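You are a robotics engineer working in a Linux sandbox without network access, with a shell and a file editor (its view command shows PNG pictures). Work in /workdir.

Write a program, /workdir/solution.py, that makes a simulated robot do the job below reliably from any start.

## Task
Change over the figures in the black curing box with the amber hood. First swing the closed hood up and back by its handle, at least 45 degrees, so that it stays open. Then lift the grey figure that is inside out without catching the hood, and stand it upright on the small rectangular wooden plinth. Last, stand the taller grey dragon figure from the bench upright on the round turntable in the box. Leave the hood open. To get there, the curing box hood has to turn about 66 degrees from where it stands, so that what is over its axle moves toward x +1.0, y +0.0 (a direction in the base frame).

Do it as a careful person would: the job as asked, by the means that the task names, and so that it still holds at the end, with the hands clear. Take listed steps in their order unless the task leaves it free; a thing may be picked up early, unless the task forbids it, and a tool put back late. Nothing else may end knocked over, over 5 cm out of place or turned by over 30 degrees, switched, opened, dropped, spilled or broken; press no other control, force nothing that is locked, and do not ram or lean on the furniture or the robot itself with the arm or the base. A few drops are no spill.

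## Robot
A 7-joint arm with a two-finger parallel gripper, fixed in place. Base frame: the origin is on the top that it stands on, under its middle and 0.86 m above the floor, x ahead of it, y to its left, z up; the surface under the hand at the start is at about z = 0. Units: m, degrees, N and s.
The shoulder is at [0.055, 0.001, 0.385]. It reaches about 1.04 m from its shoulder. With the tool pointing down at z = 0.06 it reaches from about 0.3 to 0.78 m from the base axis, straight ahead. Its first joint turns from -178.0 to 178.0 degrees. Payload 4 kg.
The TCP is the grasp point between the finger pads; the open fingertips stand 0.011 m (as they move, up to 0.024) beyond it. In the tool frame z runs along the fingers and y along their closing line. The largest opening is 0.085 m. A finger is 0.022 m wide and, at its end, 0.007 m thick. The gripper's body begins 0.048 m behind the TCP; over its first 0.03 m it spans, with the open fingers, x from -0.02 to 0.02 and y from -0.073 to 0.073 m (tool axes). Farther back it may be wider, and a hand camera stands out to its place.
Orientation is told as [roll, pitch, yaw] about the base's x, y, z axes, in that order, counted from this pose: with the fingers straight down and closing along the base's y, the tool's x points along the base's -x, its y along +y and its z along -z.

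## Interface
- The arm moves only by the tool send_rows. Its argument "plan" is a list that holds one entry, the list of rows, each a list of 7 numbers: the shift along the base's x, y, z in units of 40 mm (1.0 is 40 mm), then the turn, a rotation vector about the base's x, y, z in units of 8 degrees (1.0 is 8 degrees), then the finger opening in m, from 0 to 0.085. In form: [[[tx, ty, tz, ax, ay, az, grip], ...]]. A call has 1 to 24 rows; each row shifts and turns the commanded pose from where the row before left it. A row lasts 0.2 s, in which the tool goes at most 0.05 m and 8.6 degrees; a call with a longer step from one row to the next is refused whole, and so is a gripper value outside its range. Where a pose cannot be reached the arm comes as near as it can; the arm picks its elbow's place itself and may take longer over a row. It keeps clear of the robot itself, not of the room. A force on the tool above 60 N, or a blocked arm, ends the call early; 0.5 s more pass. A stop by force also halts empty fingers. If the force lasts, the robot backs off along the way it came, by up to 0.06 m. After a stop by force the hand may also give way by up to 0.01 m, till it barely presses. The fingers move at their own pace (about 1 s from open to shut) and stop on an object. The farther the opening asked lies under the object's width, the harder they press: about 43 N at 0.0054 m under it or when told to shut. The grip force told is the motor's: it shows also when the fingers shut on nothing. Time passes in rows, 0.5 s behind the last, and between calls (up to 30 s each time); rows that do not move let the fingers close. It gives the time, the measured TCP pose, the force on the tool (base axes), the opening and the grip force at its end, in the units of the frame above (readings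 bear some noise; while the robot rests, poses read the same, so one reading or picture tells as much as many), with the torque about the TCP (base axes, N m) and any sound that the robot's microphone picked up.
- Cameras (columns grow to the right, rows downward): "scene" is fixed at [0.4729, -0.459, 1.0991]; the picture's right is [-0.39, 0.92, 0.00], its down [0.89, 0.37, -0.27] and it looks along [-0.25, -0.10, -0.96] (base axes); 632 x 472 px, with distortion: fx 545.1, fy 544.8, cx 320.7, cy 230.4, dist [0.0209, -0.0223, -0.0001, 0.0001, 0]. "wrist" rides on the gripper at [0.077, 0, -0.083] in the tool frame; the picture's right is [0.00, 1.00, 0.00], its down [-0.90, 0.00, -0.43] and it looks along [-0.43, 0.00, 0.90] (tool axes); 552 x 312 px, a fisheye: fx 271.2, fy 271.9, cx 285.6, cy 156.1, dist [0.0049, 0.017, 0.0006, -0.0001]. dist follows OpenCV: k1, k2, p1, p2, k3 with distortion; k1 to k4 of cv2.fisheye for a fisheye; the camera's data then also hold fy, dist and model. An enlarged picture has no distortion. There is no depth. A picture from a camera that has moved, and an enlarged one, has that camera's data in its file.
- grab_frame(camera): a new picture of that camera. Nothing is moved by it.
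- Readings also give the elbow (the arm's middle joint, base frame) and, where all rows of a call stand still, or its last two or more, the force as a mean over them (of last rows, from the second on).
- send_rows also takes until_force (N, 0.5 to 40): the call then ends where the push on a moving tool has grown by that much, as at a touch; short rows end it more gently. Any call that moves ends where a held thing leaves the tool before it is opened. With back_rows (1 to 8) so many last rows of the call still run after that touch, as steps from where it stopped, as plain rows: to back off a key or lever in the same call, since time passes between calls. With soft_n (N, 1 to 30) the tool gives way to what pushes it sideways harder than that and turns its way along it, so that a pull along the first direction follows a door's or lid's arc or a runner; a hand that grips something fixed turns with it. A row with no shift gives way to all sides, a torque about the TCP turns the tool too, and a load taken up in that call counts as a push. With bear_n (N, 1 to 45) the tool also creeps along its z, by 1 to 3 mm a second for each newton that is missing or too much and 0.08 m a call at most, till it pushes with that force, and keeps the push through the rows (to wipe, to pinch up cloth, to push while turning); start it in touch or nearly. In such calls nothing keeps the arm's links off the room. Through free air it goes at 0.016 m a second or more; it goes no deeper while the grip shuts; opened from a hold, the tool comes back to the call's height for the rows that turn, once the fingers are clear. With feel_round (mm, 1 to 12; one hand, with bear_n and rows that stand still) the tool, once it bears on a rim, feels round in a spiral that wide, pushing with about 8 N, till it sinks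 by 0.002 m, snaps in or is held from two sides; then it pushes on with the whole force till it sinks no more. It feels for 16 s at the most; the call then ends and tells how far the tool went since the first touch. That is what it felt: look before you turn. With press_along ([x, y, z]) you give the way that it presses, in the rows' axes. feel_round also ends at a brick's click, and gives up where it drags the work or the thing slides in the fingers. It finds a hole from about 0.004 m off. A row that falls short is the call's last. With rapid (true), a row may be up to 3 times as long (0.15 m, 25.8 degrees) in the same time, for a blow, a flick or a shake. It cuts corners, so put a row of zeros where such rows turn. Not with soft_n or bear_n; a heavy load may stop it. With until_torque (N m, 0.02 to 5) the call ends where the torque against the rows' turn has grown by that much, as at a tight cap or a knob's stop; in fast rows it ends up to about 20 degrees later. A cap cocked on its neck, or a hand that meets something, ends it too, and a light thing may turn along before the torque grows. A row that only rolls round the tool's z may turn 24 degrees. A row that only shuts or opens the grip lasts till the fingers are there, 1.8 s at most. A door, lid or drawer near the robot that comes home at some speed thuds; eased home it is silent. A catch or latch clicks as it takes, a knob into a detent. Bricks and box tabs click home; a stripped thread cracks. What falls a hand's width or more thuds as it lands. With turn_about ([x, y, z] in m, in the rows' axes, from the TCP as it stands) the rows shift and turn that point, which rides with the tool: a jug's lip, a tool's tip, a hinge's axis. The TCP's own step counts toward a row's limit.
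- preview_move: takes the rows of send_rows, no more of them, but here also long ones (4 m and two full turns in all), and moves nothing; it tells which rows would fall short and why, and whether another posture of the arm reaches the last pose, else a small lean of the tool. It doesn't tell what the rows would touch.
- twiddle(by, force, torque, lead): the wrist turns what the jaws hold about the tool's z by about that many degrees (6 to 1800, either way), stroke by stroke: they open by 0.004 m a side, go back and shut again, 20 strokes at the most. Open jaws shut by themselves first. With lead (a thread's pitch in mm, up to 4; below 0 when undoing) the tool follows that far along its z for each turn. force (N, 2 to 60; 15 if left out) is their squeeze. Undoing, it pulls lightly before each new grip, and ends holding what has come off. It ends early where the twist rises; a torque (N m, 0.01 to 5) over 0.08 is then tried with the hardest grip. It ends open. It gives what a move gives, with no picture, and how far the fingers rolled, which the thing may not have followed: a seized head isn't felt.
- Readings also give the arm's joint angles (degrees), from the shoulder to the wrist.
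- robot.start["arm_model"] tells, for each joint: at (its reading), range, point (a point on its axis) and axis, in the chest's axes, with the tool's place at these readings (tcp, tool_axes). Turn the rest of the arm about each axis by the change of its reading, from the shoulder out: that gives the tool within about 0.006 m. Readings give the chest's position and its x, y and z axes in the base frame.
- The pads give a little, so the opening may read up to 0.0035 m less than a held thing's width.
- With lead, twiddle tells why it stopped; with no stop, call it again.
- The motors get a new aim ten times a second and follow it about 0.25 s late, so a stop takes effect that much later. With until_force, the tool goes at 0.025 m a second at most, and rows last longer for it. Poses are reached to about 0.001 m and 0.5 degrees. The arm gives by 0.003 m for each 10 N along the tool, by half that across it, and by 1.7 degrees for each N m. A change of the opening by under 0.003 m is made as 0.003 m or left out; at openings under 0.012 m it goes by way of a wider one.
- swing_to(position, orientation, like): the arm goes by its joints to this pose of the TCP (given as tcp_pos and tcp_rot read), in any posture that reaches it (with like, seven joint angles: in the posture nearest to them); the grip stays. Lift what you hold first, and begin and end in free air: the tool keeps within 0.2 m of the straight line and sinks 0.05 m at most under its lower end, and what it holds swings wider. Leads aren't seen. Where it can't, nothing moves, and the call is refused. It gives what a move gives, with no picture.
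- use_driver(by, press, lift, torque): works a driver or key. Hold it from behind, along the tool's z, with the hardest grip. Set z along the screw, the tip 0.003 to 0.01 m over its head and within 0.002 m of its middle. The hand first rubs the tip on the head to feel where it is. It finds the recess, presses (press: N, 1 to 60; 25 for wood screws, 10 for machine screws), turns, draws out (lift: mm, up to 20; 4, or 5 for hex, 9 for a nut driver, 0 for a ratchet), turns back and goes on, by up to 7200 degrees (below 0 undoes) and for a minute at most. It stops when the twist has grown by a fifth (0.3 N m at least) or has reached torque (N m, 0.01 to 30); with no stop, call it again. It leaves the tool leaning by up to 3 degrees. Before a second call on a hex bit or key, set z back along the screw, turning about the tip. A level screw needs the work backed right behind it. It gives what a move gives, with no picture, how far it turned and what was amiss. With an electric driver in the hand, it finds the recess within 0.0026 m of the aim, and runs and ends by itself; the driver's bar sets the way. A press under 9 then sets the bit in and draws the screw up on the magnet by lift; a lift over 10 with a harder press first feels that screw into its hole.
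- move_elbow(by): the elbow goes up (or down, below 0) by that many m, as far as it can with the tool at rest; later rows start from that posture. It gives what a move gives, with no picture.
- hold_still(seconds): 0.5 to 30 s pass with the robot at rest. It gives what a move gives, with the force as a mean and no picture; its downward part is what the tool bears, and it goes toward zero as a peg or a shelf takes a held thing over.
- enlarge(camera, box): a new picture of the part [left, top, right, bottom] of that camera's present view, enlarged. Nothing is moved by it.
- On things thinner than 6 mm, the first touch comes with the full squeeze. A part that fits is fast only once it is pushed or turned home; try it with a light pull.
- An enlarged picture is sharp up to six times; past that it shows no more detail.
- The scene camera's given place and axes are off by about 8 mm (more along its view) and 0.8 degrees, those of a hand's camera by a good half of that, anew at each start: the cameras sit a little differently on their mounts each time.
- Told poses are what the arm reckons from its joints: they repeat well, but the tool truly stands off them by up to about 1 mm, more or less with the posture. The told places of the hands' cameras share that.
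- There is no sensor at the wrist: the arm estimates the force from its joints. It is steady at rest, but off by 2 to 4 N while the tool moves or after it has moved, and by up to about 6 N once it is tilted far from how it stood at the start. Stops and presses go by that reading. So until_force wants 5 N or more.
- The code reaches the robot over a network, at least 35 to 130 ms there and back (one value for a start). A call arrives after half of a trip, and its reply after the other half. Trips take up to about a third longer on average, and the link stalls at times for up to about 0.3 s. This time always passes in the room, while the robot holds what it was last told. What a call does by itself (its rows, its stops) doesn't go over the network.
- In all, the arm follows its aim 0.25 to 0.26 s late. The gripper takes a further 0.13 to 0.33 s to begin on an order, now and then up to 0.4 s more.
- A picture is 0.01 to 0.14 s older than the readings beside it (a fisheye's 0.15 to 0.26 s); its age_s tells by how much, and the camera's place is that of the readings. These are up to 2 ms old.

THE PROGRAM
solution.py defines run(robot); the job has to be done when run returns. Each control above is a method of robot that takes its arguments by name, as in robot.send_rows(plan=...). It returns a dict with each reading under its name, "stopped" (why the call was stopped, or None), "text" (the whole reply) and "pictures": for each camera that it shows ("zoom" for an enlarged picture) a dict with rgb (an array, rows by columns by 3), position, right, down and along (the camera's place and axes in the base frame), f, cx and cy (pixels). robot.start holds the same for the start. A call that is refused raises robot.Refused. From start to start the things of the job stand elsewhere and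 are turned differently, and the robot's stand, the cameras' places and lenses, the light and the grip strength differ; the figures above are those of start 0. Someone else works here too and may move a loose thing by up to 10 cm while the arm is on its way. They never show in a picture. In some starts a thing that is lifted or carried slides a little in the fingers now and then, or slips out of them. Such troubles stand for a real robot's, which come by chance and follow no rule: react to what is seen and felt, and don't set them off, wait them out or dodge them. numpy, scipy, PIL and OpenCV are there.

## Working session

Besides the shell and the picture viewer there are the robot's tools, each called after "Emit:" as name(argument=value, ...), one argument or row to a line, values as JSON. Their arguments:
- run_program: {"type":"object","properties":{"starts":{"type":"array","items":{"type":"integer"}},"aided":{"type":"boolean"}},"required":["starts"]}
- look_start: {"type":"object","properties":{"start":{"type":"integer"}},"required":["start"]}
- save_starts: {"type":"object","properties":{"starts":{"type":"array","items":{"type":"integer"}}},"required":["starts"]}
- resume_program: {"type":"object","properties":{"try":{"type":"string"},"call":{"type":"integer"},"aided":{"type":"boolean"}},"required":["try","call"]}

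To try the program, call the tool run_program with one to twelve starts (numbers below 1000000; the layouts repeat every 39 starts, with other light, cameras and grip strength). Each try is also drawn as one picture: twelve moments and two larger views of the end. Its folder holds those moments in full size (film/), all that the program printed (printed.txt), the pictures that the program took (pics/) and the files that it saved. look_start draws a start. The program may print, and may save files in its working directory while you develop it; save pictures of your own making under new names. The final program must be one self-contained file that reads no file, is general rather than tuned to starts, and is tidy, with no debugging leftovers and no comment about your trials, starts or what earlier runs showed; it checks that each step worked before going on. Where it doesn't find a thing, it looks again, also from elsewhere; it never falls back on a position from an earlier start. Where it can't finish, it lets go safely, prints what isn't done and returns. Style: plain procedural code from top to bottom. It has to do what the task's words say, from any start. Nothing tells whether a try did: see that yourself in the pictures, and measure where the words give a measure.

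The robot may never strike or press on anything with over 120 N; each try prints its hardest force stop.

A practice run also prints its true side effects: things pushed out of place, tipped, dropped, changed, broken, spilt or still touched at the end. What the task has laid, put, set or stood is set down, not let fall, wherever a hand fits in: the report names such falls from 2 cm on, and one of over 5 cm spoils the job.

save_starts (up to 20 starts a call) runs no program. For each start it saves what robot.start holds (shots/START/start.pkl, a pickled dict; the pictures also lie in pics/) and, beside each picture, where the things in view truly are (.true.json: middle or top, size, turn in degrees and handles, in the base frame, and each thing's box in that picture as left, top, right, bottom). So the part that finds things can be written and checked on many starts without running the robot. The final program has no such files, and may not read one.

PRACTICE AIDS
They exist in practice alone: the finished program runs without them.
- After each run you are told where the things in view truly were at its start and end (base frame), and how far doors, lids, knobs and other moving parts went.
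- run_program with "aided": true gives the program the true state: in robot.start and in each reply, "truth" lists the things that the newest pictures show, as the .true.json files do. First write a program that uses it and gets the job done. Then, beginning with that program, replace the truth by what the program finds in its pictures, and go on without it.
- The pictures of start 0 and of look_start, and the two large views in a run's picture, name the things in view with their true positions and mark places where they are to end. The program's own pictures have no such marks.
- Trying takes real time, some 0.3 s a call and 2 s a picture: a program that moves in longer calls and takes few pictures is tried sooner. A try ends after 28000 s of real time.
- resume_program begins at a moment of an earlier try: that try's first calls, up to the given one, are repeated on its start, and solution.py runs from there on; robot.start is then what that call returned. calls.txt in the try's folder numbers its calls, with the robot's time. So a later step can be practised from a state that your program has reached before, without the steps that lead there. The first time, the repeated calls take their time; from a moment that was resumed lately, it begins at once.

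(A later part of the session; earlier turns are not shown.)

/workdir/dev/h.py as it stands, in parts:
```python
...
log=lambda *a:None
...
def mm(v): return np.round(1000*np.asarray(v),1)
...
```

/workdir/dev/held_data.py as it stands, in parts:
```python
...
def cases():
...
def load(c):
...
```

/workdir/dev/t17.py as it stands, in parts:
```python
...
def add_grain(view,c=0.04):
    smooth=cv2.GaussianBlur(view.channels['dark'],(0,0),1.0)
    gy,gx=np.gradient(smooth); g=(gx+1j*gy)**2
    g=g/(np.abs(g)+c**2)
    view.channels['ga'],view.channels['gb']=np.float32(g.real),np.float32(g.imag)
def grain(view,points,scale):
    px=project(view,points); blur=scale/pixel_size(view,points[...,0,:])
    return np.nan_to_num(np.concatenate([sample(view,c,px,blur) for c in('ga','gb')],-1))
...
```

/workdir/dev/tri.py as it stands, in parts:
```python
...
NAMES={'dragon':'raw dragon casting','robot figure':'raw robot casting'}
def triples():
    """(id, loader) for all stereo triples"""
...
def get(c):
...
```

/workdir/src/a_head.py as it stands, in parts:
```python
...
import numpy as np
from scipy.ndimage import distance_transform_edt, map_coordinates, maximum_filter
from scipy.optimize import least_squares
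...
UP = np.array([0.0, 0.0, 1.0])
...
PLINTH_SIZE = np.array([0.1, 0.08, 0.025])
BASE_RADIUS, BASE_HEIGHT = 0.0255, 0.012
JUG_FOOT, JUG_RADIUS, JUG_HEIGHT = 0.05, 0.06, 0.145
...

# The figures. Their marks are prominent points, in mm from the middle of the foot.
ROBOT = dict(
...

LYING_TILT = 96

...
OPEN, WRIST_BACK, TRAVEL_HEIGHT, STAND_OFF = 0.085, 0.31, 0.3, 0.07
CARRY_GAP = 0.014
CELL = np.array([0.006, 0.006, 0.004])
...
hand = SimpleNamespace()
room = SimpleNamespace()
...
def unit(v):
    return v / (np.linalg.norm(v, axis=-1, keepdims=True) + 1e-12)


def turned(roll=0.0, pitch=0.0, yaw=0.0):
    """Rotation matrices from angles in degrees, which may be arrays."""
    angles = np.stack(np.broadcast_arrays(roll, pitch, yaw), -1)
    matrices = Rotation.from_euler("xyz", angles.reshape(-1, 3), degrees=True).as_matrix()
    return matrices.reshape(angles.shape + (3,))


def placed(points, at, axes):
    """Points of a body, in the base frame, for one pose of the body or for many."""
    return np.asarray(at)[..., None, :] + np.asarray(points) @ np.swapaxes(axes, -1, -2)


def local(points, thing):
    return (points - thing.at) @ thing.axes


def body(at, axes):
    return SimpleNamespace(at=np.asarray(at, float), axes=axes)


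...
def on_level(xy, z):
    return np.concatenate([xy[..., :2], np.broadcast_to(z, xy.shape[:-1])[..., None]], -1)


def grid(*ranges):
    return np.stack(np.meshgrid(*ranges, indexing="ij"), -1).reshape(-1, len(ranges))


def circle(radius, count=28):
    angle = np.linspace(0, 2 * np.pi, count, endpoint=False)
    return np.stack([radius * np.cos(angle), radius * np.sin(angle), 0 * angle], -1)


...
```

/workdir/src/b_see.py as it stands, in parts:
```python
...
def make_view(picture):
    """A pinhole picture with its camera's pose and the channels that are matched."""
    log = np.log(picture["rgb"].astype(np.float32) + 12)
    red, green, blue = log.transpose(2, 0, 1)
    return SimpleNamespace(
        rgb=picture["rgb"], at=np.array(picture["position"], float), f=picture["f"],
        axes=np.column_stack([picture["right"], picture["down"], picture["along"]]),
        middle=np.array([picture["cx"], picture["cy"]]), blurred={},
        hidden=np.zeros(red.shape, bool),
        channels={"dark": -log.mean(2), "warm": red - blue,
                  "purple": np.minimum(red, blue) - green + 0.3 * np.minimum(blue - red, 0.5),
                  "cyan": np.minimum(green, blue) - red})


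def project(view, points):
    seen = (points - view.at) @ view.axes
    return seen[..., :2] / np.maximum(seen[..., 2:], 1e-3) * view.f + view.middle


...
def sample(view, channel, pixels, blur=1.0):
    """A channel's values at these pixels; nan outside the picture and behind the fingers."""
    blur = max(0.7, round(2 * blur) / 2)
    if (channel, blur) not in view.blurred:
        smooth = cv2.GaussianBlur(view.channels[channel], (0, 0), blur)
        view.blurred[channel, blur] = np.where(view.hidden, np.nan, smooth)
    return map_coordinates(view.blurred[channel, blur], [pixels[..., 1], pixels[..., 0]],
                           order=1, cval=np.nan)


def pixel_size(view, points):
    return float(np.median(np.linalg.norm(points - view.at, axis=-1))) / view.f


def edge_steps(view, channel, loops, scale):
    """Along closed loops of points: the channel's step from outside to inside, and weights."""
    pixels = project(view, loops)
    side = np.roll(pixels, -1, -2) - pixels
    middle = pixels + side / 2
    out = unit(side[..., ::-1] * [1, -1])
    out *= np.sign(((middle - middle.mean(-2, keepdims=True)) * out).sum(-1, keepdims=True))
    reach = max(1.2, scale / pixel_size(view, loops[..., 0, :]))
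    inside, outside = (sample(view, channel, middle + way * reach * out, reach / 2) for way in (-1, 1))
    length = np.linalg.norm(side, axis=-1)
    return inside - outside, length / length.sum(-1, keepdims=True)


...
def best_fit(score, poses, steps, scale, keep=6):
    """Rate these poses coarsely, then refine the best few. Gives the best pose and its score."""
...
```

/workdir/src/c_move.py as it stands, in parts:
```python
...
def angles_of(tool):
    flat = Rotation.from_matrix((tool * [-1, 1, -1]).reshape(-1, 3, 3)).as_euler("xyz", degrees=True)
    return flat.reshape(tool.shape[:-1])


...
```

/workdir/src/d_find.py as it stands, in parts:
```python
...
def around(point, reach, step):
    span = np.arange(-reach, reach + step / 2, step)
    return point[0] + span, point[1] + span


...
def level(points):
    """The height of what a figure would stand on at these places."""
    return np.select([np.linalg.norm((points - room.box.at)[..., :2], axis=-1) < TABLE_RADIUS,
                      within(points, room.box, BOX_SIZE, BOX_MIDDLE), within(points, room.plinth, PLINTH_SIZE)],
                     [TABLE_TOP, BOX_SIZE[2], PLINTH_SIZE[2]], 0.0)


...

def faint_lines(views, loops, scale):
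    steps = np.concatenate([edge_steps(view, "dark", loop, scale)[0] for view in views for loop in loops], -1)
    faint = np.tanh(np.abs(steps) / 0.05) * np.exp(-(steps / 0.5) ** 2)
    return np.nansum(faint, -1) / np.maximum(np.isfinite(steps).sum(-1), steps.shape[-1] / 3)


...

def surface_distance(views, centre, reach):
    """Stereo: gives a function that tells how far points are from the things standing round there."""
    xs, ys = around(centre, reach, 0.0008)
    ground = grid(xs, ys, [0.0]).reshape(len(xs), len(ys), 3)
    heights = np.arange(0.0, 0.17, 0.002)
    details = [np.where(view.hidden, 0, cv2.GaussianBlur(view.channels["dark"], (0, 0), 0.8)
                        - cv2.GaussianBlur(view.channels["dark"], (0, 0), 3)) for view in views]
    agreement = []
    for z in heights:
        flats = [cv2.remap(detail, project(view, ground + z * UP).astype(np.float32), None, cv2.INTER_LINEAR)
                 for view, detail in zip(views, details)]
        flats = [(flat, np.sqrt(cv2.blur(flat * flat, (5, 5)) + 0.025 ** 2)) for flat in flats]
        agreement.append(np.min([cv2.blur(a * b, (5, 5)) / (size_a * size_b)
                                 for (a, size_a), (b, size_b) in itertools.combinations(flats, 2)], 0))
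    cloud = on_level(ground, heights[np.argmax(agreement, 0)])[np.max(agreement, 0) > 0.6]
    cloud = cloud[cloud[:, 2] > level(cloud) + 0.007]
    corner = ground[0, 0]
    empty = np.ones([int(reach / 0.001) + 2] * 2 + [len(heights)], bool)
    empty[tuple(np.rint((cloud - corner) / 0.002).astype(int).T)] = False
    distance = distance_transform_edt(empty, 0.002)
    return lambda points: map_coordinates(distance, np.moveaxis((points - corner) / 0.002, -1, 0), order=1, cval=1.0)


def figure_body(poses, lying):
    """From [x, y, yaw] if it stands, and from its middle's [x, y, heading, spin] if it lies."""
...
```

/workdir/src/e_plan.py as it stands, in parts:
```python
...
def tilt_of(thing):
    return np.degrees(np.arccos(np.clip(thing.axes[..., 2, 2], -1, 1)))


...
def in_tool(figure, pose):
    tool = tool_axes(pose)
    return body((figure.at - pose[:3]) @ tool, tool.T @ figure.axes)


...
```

```bash
cd /workdir/dev; cat > t23.py <<'E'
from tri import *
from t17 import add_grain
import sys
MK={'dragon':[(-10,-1,80),(-15,13,90),(-7,6,82),(-8,-7,84),(4,-9,102),(4,12,92),(-4,-9,92),(-13,5,78),(-16,19,94),(-29,14,70),(-2,9,88),(-25,17,84),(-27,23,80),(29,15,70),(14,16,93),(28,20,82),(13,0,56)],
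 'robot figure':[(18,-2,66),(-19,0,66),(3,-3,74),(9,8,64),(7,-19,34),(3,19,24),(10,-6,64),(15,4,66),(5,-22,24),(-5,5,64),(0,-12,56),(-11,-6,64),(-2,1,72),(-12,3,62),(14,11,70),(-14,11,70),(-2,19,32)]}
def rim_match(views,at,axes,scale,z=0.014,r=0.0255):
    rim=placed(circle(r,24)+z*UP,at,axes); tot=0
    for v in views:
        px=project(v,rim); t=np.roll(px,-1,-2)-np.roll(px,1,-2); t=unit(t); t=(t[...,0]+1j*t[...,1])**2
        blur=0.6*scale/pixel_size(v,rim[...,0,:])
        tot=tot-np.nan_to_num(sample(v,'ga',px,blur)*t.real+sample(v,'gb',px,blur)*t.imag).mean(-1)
    return tot/len(views)
def field(A,corner,cell):
    A=cv2.resize(A,None,fx=0.5,fy=0.5,interpolation=cv2.INTER_AREA); cell=cell*[2,2,1]; corner=corner+[0.0004,0.0004,0]
    F={}
    def f(P,scale):
        n=1+2*int(round(scale/0.0016))
        if n not in F: F[n]=maximum_filter(A,(n,n,n+2))
        return map_coordinates(F[n],np.moveaxis((P-corner)/cell,-1,0),order=1)
    return f
def fit(vs,f,centre,nm,reach=0.075):
    marks=np.array(MK[nm])/1000; free=np.concatenate([circle(0.045,8)+z*UP for z in (0.04,0.07)]+[circle(0.012,4)+(marks[:,2].max()+0.03)*UP])
    def shape(th,scale): return f(placed(marks,th.at,th.axes),scale).mean(-1)-f(placed(free,th.at,th.axes),scale).mean(-1)
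    def score(p,scale):
        th=figure_body(p,False); return shape(th,scale)+rim_match(vs,th.at,th.axes,scale)
    poses=grid(*around(centre,reach,0.004),np.arange(0,360,15)); poses=poses[np.argsort(-shape(figure_body(poses,False),0.003))[:6000]]
    p,r=best_fit(score,poses,[0.004,0.004,15],0.003); th=figure_body(p,False)
    return p,r,shape(th,0.0012),rim_match(vs,th.at,th.axes,0.0012)
if __name__=='__main__':
  k=int(sys.argv[1])
  for c in triples()[k::2]:
    vs,centre,t,T=get(c); A,corner,cell=pickle.load(open(f'/tmp/vol_{c[0]}_{c[1] if isinstance(c[1],str) else c[1][0]}.pkl','rb'))
    f=field(np.float32(A)/100,corner,cell)
    for v in vs: add_grain(v)
    s=f'{c[0][4:]} {c[1][0]} {c[2][0]}'
    for nm in (c[2],[n for n in MK if n!=c[2]][0]):
        p,r,sh,ri=fit(vs,f,centre,nm); t=T.get(NAMES[nm])
        e='none' if t is None else np.r_[mm(p[:2]-t['centre'][:2]),(p[2]-t['yaw']+180)%360-180].round().astype(int).tolist()
        s+=f' | z{level(on_level(p,0.)):.2f} {e} sh {sh:.2f} rim {ri:.2f}'
    print(s,flush=True)
E
(python3 t23.py 0 > /tmp/a0 &  python3 t23.py 1 > /tmp/a1; wait); cat /tmp/a0 /tmp/a1 | sort -k3,3 -k5,5
```

```text
start0 d d | z0.00 [0, 1, 0] sh 0.74 rim 0.63 | z0.00 none sh 0.27 rim 0.62
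start1 14 d | z0.00 [-2, -1, 1] sh 0.79 rim 0.60 | z0.00 none sh 0.30 rim 0.57
start1 31 d | z0.00 [-1, -1, 0] sh 0.76 rim 0.60 | z0.00 [132, 68, 38] sh 0.26 rim 0.60
start15 d d | z0.00 [-2, 1, 0] sh 0.74 rim 0.62 | z0.00 none sh 0.22 rim 0.63
start2 14 d | z0.00 [-1, -1, 2] sh 0.77 rim 0.60 | z0.00 none sh 0.37 rim 0.58
start2 45 d | z0.00 [-1, 0, 0] sh 0.77 rim 0.57 | z0.03 [-2, 0, -9] sh 0.71 rim 0.44
start33 14 d | z0.00 [0, 1, -2] sh 0.62 rim 0.55 | z0.00 none sh 0.40 rim 0.54
start33 46 d | z0.00 [0, 2, -2] sh 0.65 rim 0.55 | z0.00 none sh 0.41 rim 0.55
start33 58 d | z0.00 [-1, 2, 2] sh 0.77 rim 0.51 | z0.00 none sh 0.33 rim 0.54
start33 61 d | z0.00 [0, 1, -4] sh 0.78 rim 0.55 | z0.00 [116, -137, -93] sh 0.32 rim 0.56
start33 d d | z0.00 [0, 1, 2] sh 0.82 rim 0.52 | z0.00 none sh 0.35 rim 0.53
start35 d d | z0.00 [0, 1, 2] sh 0.76 rim 0.63 | z0.00 none sh 0.28 rim 0.63
start5 14 d | z0.00 [-2, 0, 5] sh 0.67 rim 0.61 | z0.00 none sh 0.31 rim 0.61
start5 36 d | z0.00 [-2, 0, 5] sh 0.66 rim 0.60 | z0.03 [-3, 0, -6] sh 0.60 rim 0.55
start5 d d | z0.00 [-1, 2, 6] sh 0.61 rim 0.61 | z0.00 none sh 0.21 rim 0.61
start9 14 d | z0.00 [2, 1, 5] sh 0.79 rim 0.58 | z0.00 [-212, 100, -147] sh 0.26 rim 0.58
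start9 32 d | z0.00 [2, 0, 4] sh 0.81 rim 0.59 | z0.00 none sh 0.26 rim 0.60
start9 56 d | z0.00 [-96, 184, 72] sh 0.43 rim 0.20 | z0.04 none sh 0.12 rim 0.24
start9 62 d | z0.00 [-216, -195, -40] sh 0.10 rim 0.40 | z0.00 none sh 0.24 rim 0.41
start9 d d | z0.00 [2, 0, 4] sh 0.77 rim 0.59 | z0.00 none sh 0.25 rim 0.58
start9 53 d | z0.04 [-163, -37, 163] sh 0.38 rim 0.19 | z0.04 none sh 0.30 rim 0.18
start9 59 d | z0.04 [-163, -40, 32] sh 0.33 rim 0.19 | z0.00 none sh 0.37 rim 0.33
start1 42 d | z0.05 [-1, -2, 1] sh 0.74 rim 0.33 | z0.05 none sh 0.24 rim 0.32
start2 57 d | z0.05 [-3, 0, -2] sh 0.67 rim 0.32 | z0.05 none sh 0.36 rim 0.33
start33 73 d | z0.05 [-1, 1, -2] sh 0.52 rim 0.45 | z0.05 none sh 0.46 rim 0.44
start5 49 d | z0.05 [0, -1, -1] sh 0.73 rim 0.28 | z0.05 none sh 0.30 rim 0.27
start5 59 d | z0.05 [0, 0, 4] sh 0.61 rim 0.27 | z0.05 none sh 0.28 rim 0.27
start9 44 d | z0.05 [1, 1, 0] sh 0.53 rim 0.40 | z0.05 none sh 0.51 rim 0.41
start9 47 d | z0.05 [0, 1, 2] sh 0.58 rim 0.43 | z0.05 none sh 0.39 rim 0.44
start9 50 d | z0.05 [0, 0, -4] sh 0.54 rim 0.42 | z0.05 none sh 0.50 rim 0.41
start2 28 r | z0.00 [-1, 0, -2] sh 0.74 rim 0.57 | z0.00 [147, 68, -78] sh 0.27 rim 0.57
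start2 31 r | z0.00 [-1, 0, 1] sh 0.84 rim 0.57 | z0.00 [147, 68, 179] sh 0.19 rim 0.57
start1 28 r | z0.03 [-2, -1, -8] sh 0.75 rim 0.56 | z0.03 [-135, -70, -119] sh 0.19 rim 0.56
start2 42 r | z0.03 [-1, 0, 1] sh 0.85 rim 0.59 | z0.03 [1, 115, -108] sh 0.21 rim 0.58
start33 30 r | z0.03 [0, 1, -7] sh 0.79 rim 0.57 | z0.03 [-70, 239, 28] sh 0.21 rim 0.57
start33 43 r | z0.03 [0, 1, -3] sh 0.74 rim 0.55 | z0.03 [-112, 281, -130] sh 0.19 rim 0.55
start5 33 r | z0.03 [-2, 1, -2] sh 0.71 rim 0.58 | z0.03 [-41, 95, -128] sh 0.25 rim 0.59
start9 29 r | z0.03 [1, 0, 0] sh 0.79 rim 0.59 | z0.03 [-250, 70, 45] sh 0.17 rim 0.59
start0 r r | z0.05 [1, 0, 1] sh 0.69 rim 0.41 | z0.05 [195, -303, 68] sh 0.25 rim 0.43
start1 17 r | z0.05 [0, -1, 0] sh 0.80 rim 0.37 | z0.05 [268, -146, -126] sh 0.24 rim 0.37
start15 r r | z0.05 [-2, 0, -3] sh 0.72 rim 0.43 | z0.05 [182, -281, 63] sh 0.24 rim 0.43
start2 17 r | z0.05 [1, -2, -2] sh 0.78 rim 0.28 | z0.05 [377, 22, -104] sh 0.30 rim 0.28
start33 17 r | z0.05 [-3, 1, -5] sh 0.58 rim 0.37 | z0.05 [286, 223, 5] sh 0.19 rim 0.36
start33 r r | z0.05 [-1, 1, -3] sh 0.78 rim 0.40 | z0.05 [286, 223, 111] sh 0.25 rim 0.40
start35 r r | z0.05 [-1, 0, 1] sh 0.80 rim 0.45 | z0.05 [460, -283, 140] sh 0.17 rim 0.47
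start5 17 r | z0.05 [0, 0, -172] sh 0.68 rim 0.30 | z0.05 [320, 212, 81] sh 0.30 rim 0.27
start5 r r | z0.05 [-2, 2, -7] sh 0.74 rim 0.33 | z0.05 [322, 204, -104] sh 0.27 rim 0.34
start9 17 r | z0.05 [2, 0, -8] sh 0.83 rim 0.38 | z0.05 [214, -99, -30] sh 0.21 rim 0.39
start9 r r | z0.05 [2, 0, -8] sh 0.78 rim 0.48 | z0.05 [215, -99, -26] sh 0.23 rim 0.47
```

```bash
cd /workdir; cp -r src /tmp/src_v1; python3 - <<'E'
import re
def edit(p,*pairs):
    s=open(p).read()
    for a,b in pairs:
        if isinstance(a,tuple):
            i=s.index(a[0]); j=s.index(a[1],i) if a[1] else len(s); s=s[:i]+b+s[j:]
        else:
            assert s.count(a)==1,(p,a,s.count(a)); s=s.replace(a,b)
    open(p,'w').write(s)
open('dev/ed.py','w').write('''def edit(p,*pairs):
    p='/workdir/src/'+p; s=open(p).read()
    for a,b in pairs:
        if isinstance(a,tuple):
            i=s.index(a[0]); j=s.index(a[1],i) if a[1] else len(s); s=s[:i]+b+s[j:]
        else:
            assert s.count(a)==1,(p,a,s.count(a)); s=s.replace(a,b)
    open(p,'w').write(s)
''')
edit('src/a_head.py',
("distance_transform_edt, map_coordinates, maximum_filter","distance_transform_edt, gaussian_filter, map_coordinates, maximum_filter"),
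("BASE_RADIUS, BASE_HEIGHT = 0.0255, 0.012","BASE_RADIUS, BASE_HEIGHT = 0.0255, 0.014"),
(("# The figures. Their marks","LYING_TILT"),'''# The figures. Their marks are prominent points, in mm from the middle of the foot. A grip is the
# figure's turn against the hand, its leeway, the hand's shift to the side in m, and its cost.
ROBOT = dict(
    name="robot figure", height=0.08, grip_height=0.045, lean=38,
    grips=[(0, 18, 0, 0), (180, 18, 0, 0), (90, 18, 0, 0.6), (-90, 18, 0, 0.6)],
    marks=[(18, -2, 66), (-19, 0, 66), (3, -3, 74), (-2, 1, 72), (9, 8, 64), (-5, 5, 64), (10, -6, 64),
           (-11, -6, 64), (15, 4, 66), (-12, 3, 62), (14, 11, 70), (-14, 11, 70), (0, -12, 56),
           (7, -19, 34), (5, -22, 24), (3, 19, 24), (-2, 19, 32)])
DRAGON = dict(
    name="dragon", height=0.106, grip_height=0.07, lean=32,
    grips=[(10, 18, 0.002, 0), (62, 14, 0.011, 0.4), (-128, 14, -0.01, 0.4), (110, 10, -0.012, 1),
           (180, 10, -0.004, 1.6)],
    marks=[(4, -9, 102), (-4, -9, 92), (-8, -7, 84), (-10, -1, 80), (-13, 5, 78), (-7, 6, 82), (-15, 13, 90),
           (-16, 19, 94), (-25, 17, 84), (-27, 23, 80), (-29, 14, 70), (-2, 9, 88), (4, 12, 92),
           (14, 16, 93), (28, 20, 82), (29, 15, 70), (13, 0, 56)])
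'''),
("CARRY_GAP = 0.014","CARRY_GAP = 0.012"))

edit('src/b_see.py',
('''    red, green, blue = log.transpose(2, 0, 1)
''','''    red, green, blue = log.transpose(2, 0, 1)
    down, right = np.gradient(gaussian_filter(log.mean(2), 1.0))
    edges = -(right + 1j * down) ** 2
'''),
('''"warm": red - blue,
''','''"warm": red - blue, "grain": edges / (np.abs(edges) + 0.04 ** 2),
'''),
("smooth = cv2.GaussianBlur(view.channels[channel], (0, 0), blur)","smooth = gaussian_filter(view.channels[channel], blur)"),
('''def edge_steps(''','''def grain(view, points, scale):
    """The edges at these points, as complex numbers whose phase is twice the edge's angle."""
    blur = 0.6 * scale / pixel_size(view, points[..., 0, :])
    return np.nan_to_num(sample(view, "grain", project(view, points), blur))


def loop_match(views, loops, scale):
    """How well the pictures' edges run along closed loops of points, up to 1."""
    total = 0.0
    for view in views:
        pixels = project(view, loops)
        along = unit(np.roll(pixels, -1, -2) - np.roll(pixels, 1, -2)) @ [1, -1j]
        total = total + (grain(view, loops, scale) * along ** 2).real.mean(-1)
    return total / len(views)


def edge_steps('''))

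edit('src/d_find.py',
('''def faint_lines(''','''def rim_match(views, figure, height, scale):
    return loop_match(views, placed(circle(BASE_RADIUS, 24) + height * UP, figure.at, figure.axes), scale)


def faint_lines('''),
(("def surface_distance(",None),'''def stereo(views, centre, reach):
    """Gives a function that tells, from 0 to 1, how well the views agree on a surface near points."""
    xs, ys = around(centre, reach, 0.0008)
    ground = grid(xs, ys, [0.0]).reshape(len(xs), len(ys), 3)
    details = [np.where(view.hidden, 0, gaussian_filter(view.channels["dark"], 0.8)
                        - gaussian_filter(view.channels["dark"], 3)) for view in views]
    layers = []
    for z in np.arange(0.0, 0.19, 0.002):
        flats = [cv2.remap(detail, project(view, ground + z * UP).astype(np.float32), None, cv2.INTER_LINEAR)
                 for view, detail in zip(views, details)]
        flats = [(flat, np.sqrt(cv2.blur(flat * flat, (5, 5)) + 0.02 ** 2)) for flat in flats]
        agreement = np.min([cv2.blur(a * b, (5, 5)) / (size_a * size_b)
                            for (a, size_a), (b, size_b) in itertools.combinations(flats, 2)], 0)
        layers.append(cv2.blur(agreement.clip(0), (3, 3))[::2, ::2])
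    near, wide = (maximum_filter(np.stack(layers, -1), (n, n, n + 2)) for n in (3, 5))

    def agreement_at(points, scale):
        index = np.moveaxis((points - ground[0, 0]) / [0.0016, 0.0016, 0.002], -1, 0)
        return map_coordinates(wide if scale > 0.0024 else near, index, order=1)

    return agreement_at


def figure_body(poses):
    """From its foot's [x, y, yaw] if it stands, or [x, y, heading, spin, tilt] if it lies."""
    ground = on_level(poses, level(on_level(poses, 0.0)))
    if poses.shape[-1] == 3:
        return body(ground, turned(yaw=poses[..., 2]))
    axes = turned(pitch=poses[..., 4], yaw=poses[..., 2]) @ turned(yaw=poses[..., 3])
    return body(ground + BASE_RADIUS * UP, axes)


def fit_figure(figure, views, centre, reach=0.072):
    """The figure near the centre, standing or else lying, or None."""
    agreement = stereo(views, centre, reach + 0.05)
    marks = np.array(figure.marks) / 1000
    beside = np.concatenate([circle(0.045, 8) + 0.04 * UP, circle(0.045, 8) + 0.07 * UP,
                             circle(0.012, 4) + (figure.height + 0.025) * UP])
    other = next(other for other in room.figures if other is not figure)

    def shape_match(thing, scale):
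        on, off = (agreement(placed(points, thing.at, thing.axes), scale).mean(-1) for points in (marks, beside))
        return on - off - (np.linalg.norm(thing.at - other.at, axis=-1) < 0.03)

    def score(poses, scale):
        thing = figure_body(poses)
        return shape_match(thing, scale) + rim_match(views, thing, BASE_HEIGHT, scale)

    poses = grid(*around(centre, reach, 0.004), np.arange(0, 360, 15))
    poses = poses[np.argsort(-shape_match(figure_body(poses), 0.003))[:6000]]
    pose, rating = best_fit(score, poses, [0.004, 0.004, 15], 0.003)
    thing = figure_body(pose)
    log("fit", figure.name, False, pose.round(3), round(rating, 2), round(shape_match(thing, 0.0012), 2))
    if rating > 0.78 and shape_match(thing, 0.0012) > 0.42:
        return thing
    return None


def facing_skin(figure, eye):
    """Points in the figure's frame, roughly where an eye there sees its lower part."""
    toward = unit(on_level(eye, 0.0))
    across, height = grid(np.arange(-0.018, 0.019, 0.002), np.arange(0.022, figure.grip_height - 0.011, 0.002)).T
    trunk = np.outer(across, np.cross(UP, toward)) + np.outer(height, UP) + 0.006 * toward
    wall = np.concatenate([circle(BASE_RADIUS + 0.001, 80) + z * UP for z in np.arange(-0.002, 0.015, 0.002)])
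    top = grid(*around([0, 0], 0.024, 0.0024), [0.018])
    base = np.concatenate([wall, top[np.linalg.norm(top[:, :2], axis=1) < 0.024]])
    return np.concatenate([trunk, base[base @ toward > -0.007]])


def follow_held(figure, view):
    """Correct the held figure's pose by matching its edges with those in the last view of it.

    Says whether the figure was recognised.
    """
    last_view, last = figure.last_seen
    skin = facing_skin(figure, local(last_view.at, last))
    pinched = local(hand.pose[:3], figure)

    def moved(changes):
        axes = turned(changes[..., 3], changes[..., 4]) @ figure.axes @ turned(yaw=changes[..., 5])
        foot = figure.at + changes[..., :3]
        return body(foot, axes), np.linalg.norm(foot + axes @ pinched - hand.pose[:3], axis=-1)

    def score(changes, scale):
        points = skin[::7 if len(changes) > 4000 else 3 if len(changes) > 1 else 1]
        thing, slide = moved(changes)
        before = grain(last_view, placed(points, last.at, last.axes), scale)
        now = grain(view, placed(points, thing.at, thing.axes), scale)
        return ((unit(now) @ unit(before).conj()).real
                - 0.05 * (slide / 0.02) ** 2 - 0.001 * np.linalg.norm(changes[:, 3:], axis=1))

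    rating = unchanged = score(np.zeros((1, 6)), 0.0012)[0]
    if unchanged < 0.65:
        leans = np.arange(-36, 37, 12)
        changes = grid(*around([0, 0], 0.048, 0.004), np.arange(-0.024, 0.013, 0.006), leans, leans, [0.0])
        change, rating = best_fit(score, changes[moved(changes)[1] < 0.026],
                                  [0.004, 0.004, 0.006, 12, 12, 20], 0.003, keep=3)
        log("  change", (change * [1000, 1000, 1000, 1, 1, 1]).round())
        if rating > max(0.33, unchanged + 0.08):
            vars(figure).update(vars(moved(change)[0]))
    log("held", round(unchanged, 2), round(rating, 2), (figure.at + figure.axes[:, 2] * (0.053 if figure.height > 0.1 else 0.0365)).round(3), "tilt", round(tilt_of(figure)))
    if rating > 0.33:
        figure.last_seen = view, body(figure.at, figure.axes)
    return rating > 0.33
'''))
E
cd dev; cat > t24.py <<'E'
from held_data import *
import h,sys
C=cases(); k=int(sys.argv[1]); L=[]
h.log=lambda *a:L.append(a)
for c in (C[2:47:6]+C[-11:])[k::2]:
    F,ref,vs=load(c); F.last_seen=ref,body(F.at,F.axes)
    cen=np.array([0,0,0.053 if F.name=='dragon' else 0.0365])
    held=body((F.at-ref.p)@ref.R,ref.R.T@F.axes); s=f'{c[0][4:]} {F.name[0]} '
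    for v in vs[:5]:
        F.at,F.axes=v.p+v.R@held.at,v.R@held.axes; hand.pose=np.r_[v.p,angles_of(v.R)]; t0=time.time()
        ok=follow_held(F,v); held=in_tool(F,hand.pose)
        s+=f"| {v.n} {L[-1][1]:.2f} {L[-1][2]:.2f} e{mm(F.at+F.axes@cen-v.t['centre']).round().astype(int).tolist()} t{int(tilt_of(F))}/{v.t['tilt']} {'' if ok else 'LOST'}".replace(', ',' ')
    print(s,'%.1f'%(time.time()-t0),flush=True)
E
(python3 t24.py 0 > /tmp/a0 &  python3 t24.py 1 > /tmp/a1; wait); cat /tmp/a0 /tmp/a1
```

```text
start3 d | 8 0.05 0.87 e[0 2 0] t6/5 | 9 0.98 0.98 e[-1 1 0] t6/5  0.0
start3 d | 56 0.32 0.59 e[-3 0 -2] t7/1 | 57 0.96 0.96 e[-3 0 -2] t7/1  0.0
start34 d  0.2
start16 d | 14 -0.03 0.39 e[3 -2 -4] t19/20 | 15 0.98 0.98 e[2 -1 -5] t19/20  0.0
start2 r | 36 0.42 0.80 e[0 -1 -1] t0/0 | 37 0.84 0.84 e[0 -1 -2] t13/14  0.0
start33 r | 21 0.10 0.47 e[0 3 2] t3/0 | 22 0.66 0.66 e[0 3 1] t3/0 | 23 0.51 0.64 e[4 1 1] t28/25 | 24 0.76 0.76 e[4 1 0] t28/25 | 25 0.81 0.81 e[4 1 1] t29/27  0.0
start33 d | 51 0.01 0.52 e[1 1 -2] t13/6 | 52 0.16 0.56 e[-6 8 2] t17/10  2.4
start5 r | 21 0.66 0.66 e[-6 0 0] t0/0 | 22 0.53 0.54 e[-6 2 1] t0/0 | 23 0.51 0.59 e[-6 2 1] t2/3 | 24 0.60 0.63 e[-5 4 -1] t15/14 | 25 0.63 0.66 e[-5 3 2] t19/21  2.1
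start5 d | 53 0.40 0.77 e[-2 -1 1] t1/0 | 54 0.88 0.88 e[-1 0 0] t1/0  0.0
start9 d | 37 0.02 0.71 e[1 0 0] t3/3 | 38 0.75 0.75 e[0 0 0] t2/4 | 39 0.83 0.83 e[1 0 0] t2/4  0.0
start3 d | 32 0.39 0.75 e[-1 -2 0] t3/2 | 33 0.39 0.90 e[-1 -1 1] t6/6  2.6
start22 d | 14 0.14 0.52 e[8 -1 -11] t9/6 | 15 0.99 0.99 e[9 -1 -11] t9/6  0.0
start13 d | 2 0.11 0.78 e[1 1 0] t3/3 | 3 0.97 0.97 e[1 0 0] t3/4  0.0
start11 d | 26 0.14 0.72 e[0 -1 1] t6/4 | 27 0.98 0.98 e[1 0 0] t6/4  0.0
start2 d | 50 0.39 0.59 e[-3 2 -2] t6/1 | 51 0.66 0.66 e[-4 1 -1] t3/6 | 52 0.67 0.67 e[-4 1 -1] t4/5  0.0
start33 r | 35 0.52 0.59 e[0 0 1] t0/0 | 36 0.74 0.74 e[1 0 1] t7/7 | 37 0.72 0.72 e[0 0 1] t12/13 | 38 0.89 0.89 e[0 -1 0] t21/22  0.0
start33 d | 66 0.10 0.70 e[-2 4 1] t4/2 | 67 0.70 0.70 e[-2 4 1] t3/6 | 68 0.68 0.68 e[-1 3 1] t3/6  0.0
start5 d | 41 0.10 0.76 e[-1 0 0] t6/6 | 42 0.87 0.87 e[-2 0 -1] t6/6 | 43 0.04 0.28 e[-2 -8 12] t2/27 LOST| 44 0.01 0.39 e[11 -18 8] t20/38  2.6
start9 r | 21 0.47 0.54 e[4 -2 2] t0/0 | 22 0.62 0.71 e[4 -1 1] t0/3 | 23 0.73 0.73 e[3 -1 1] t0/3 | 24 0.84 0.84 e[4 -2 1] t6/9  0.0
```

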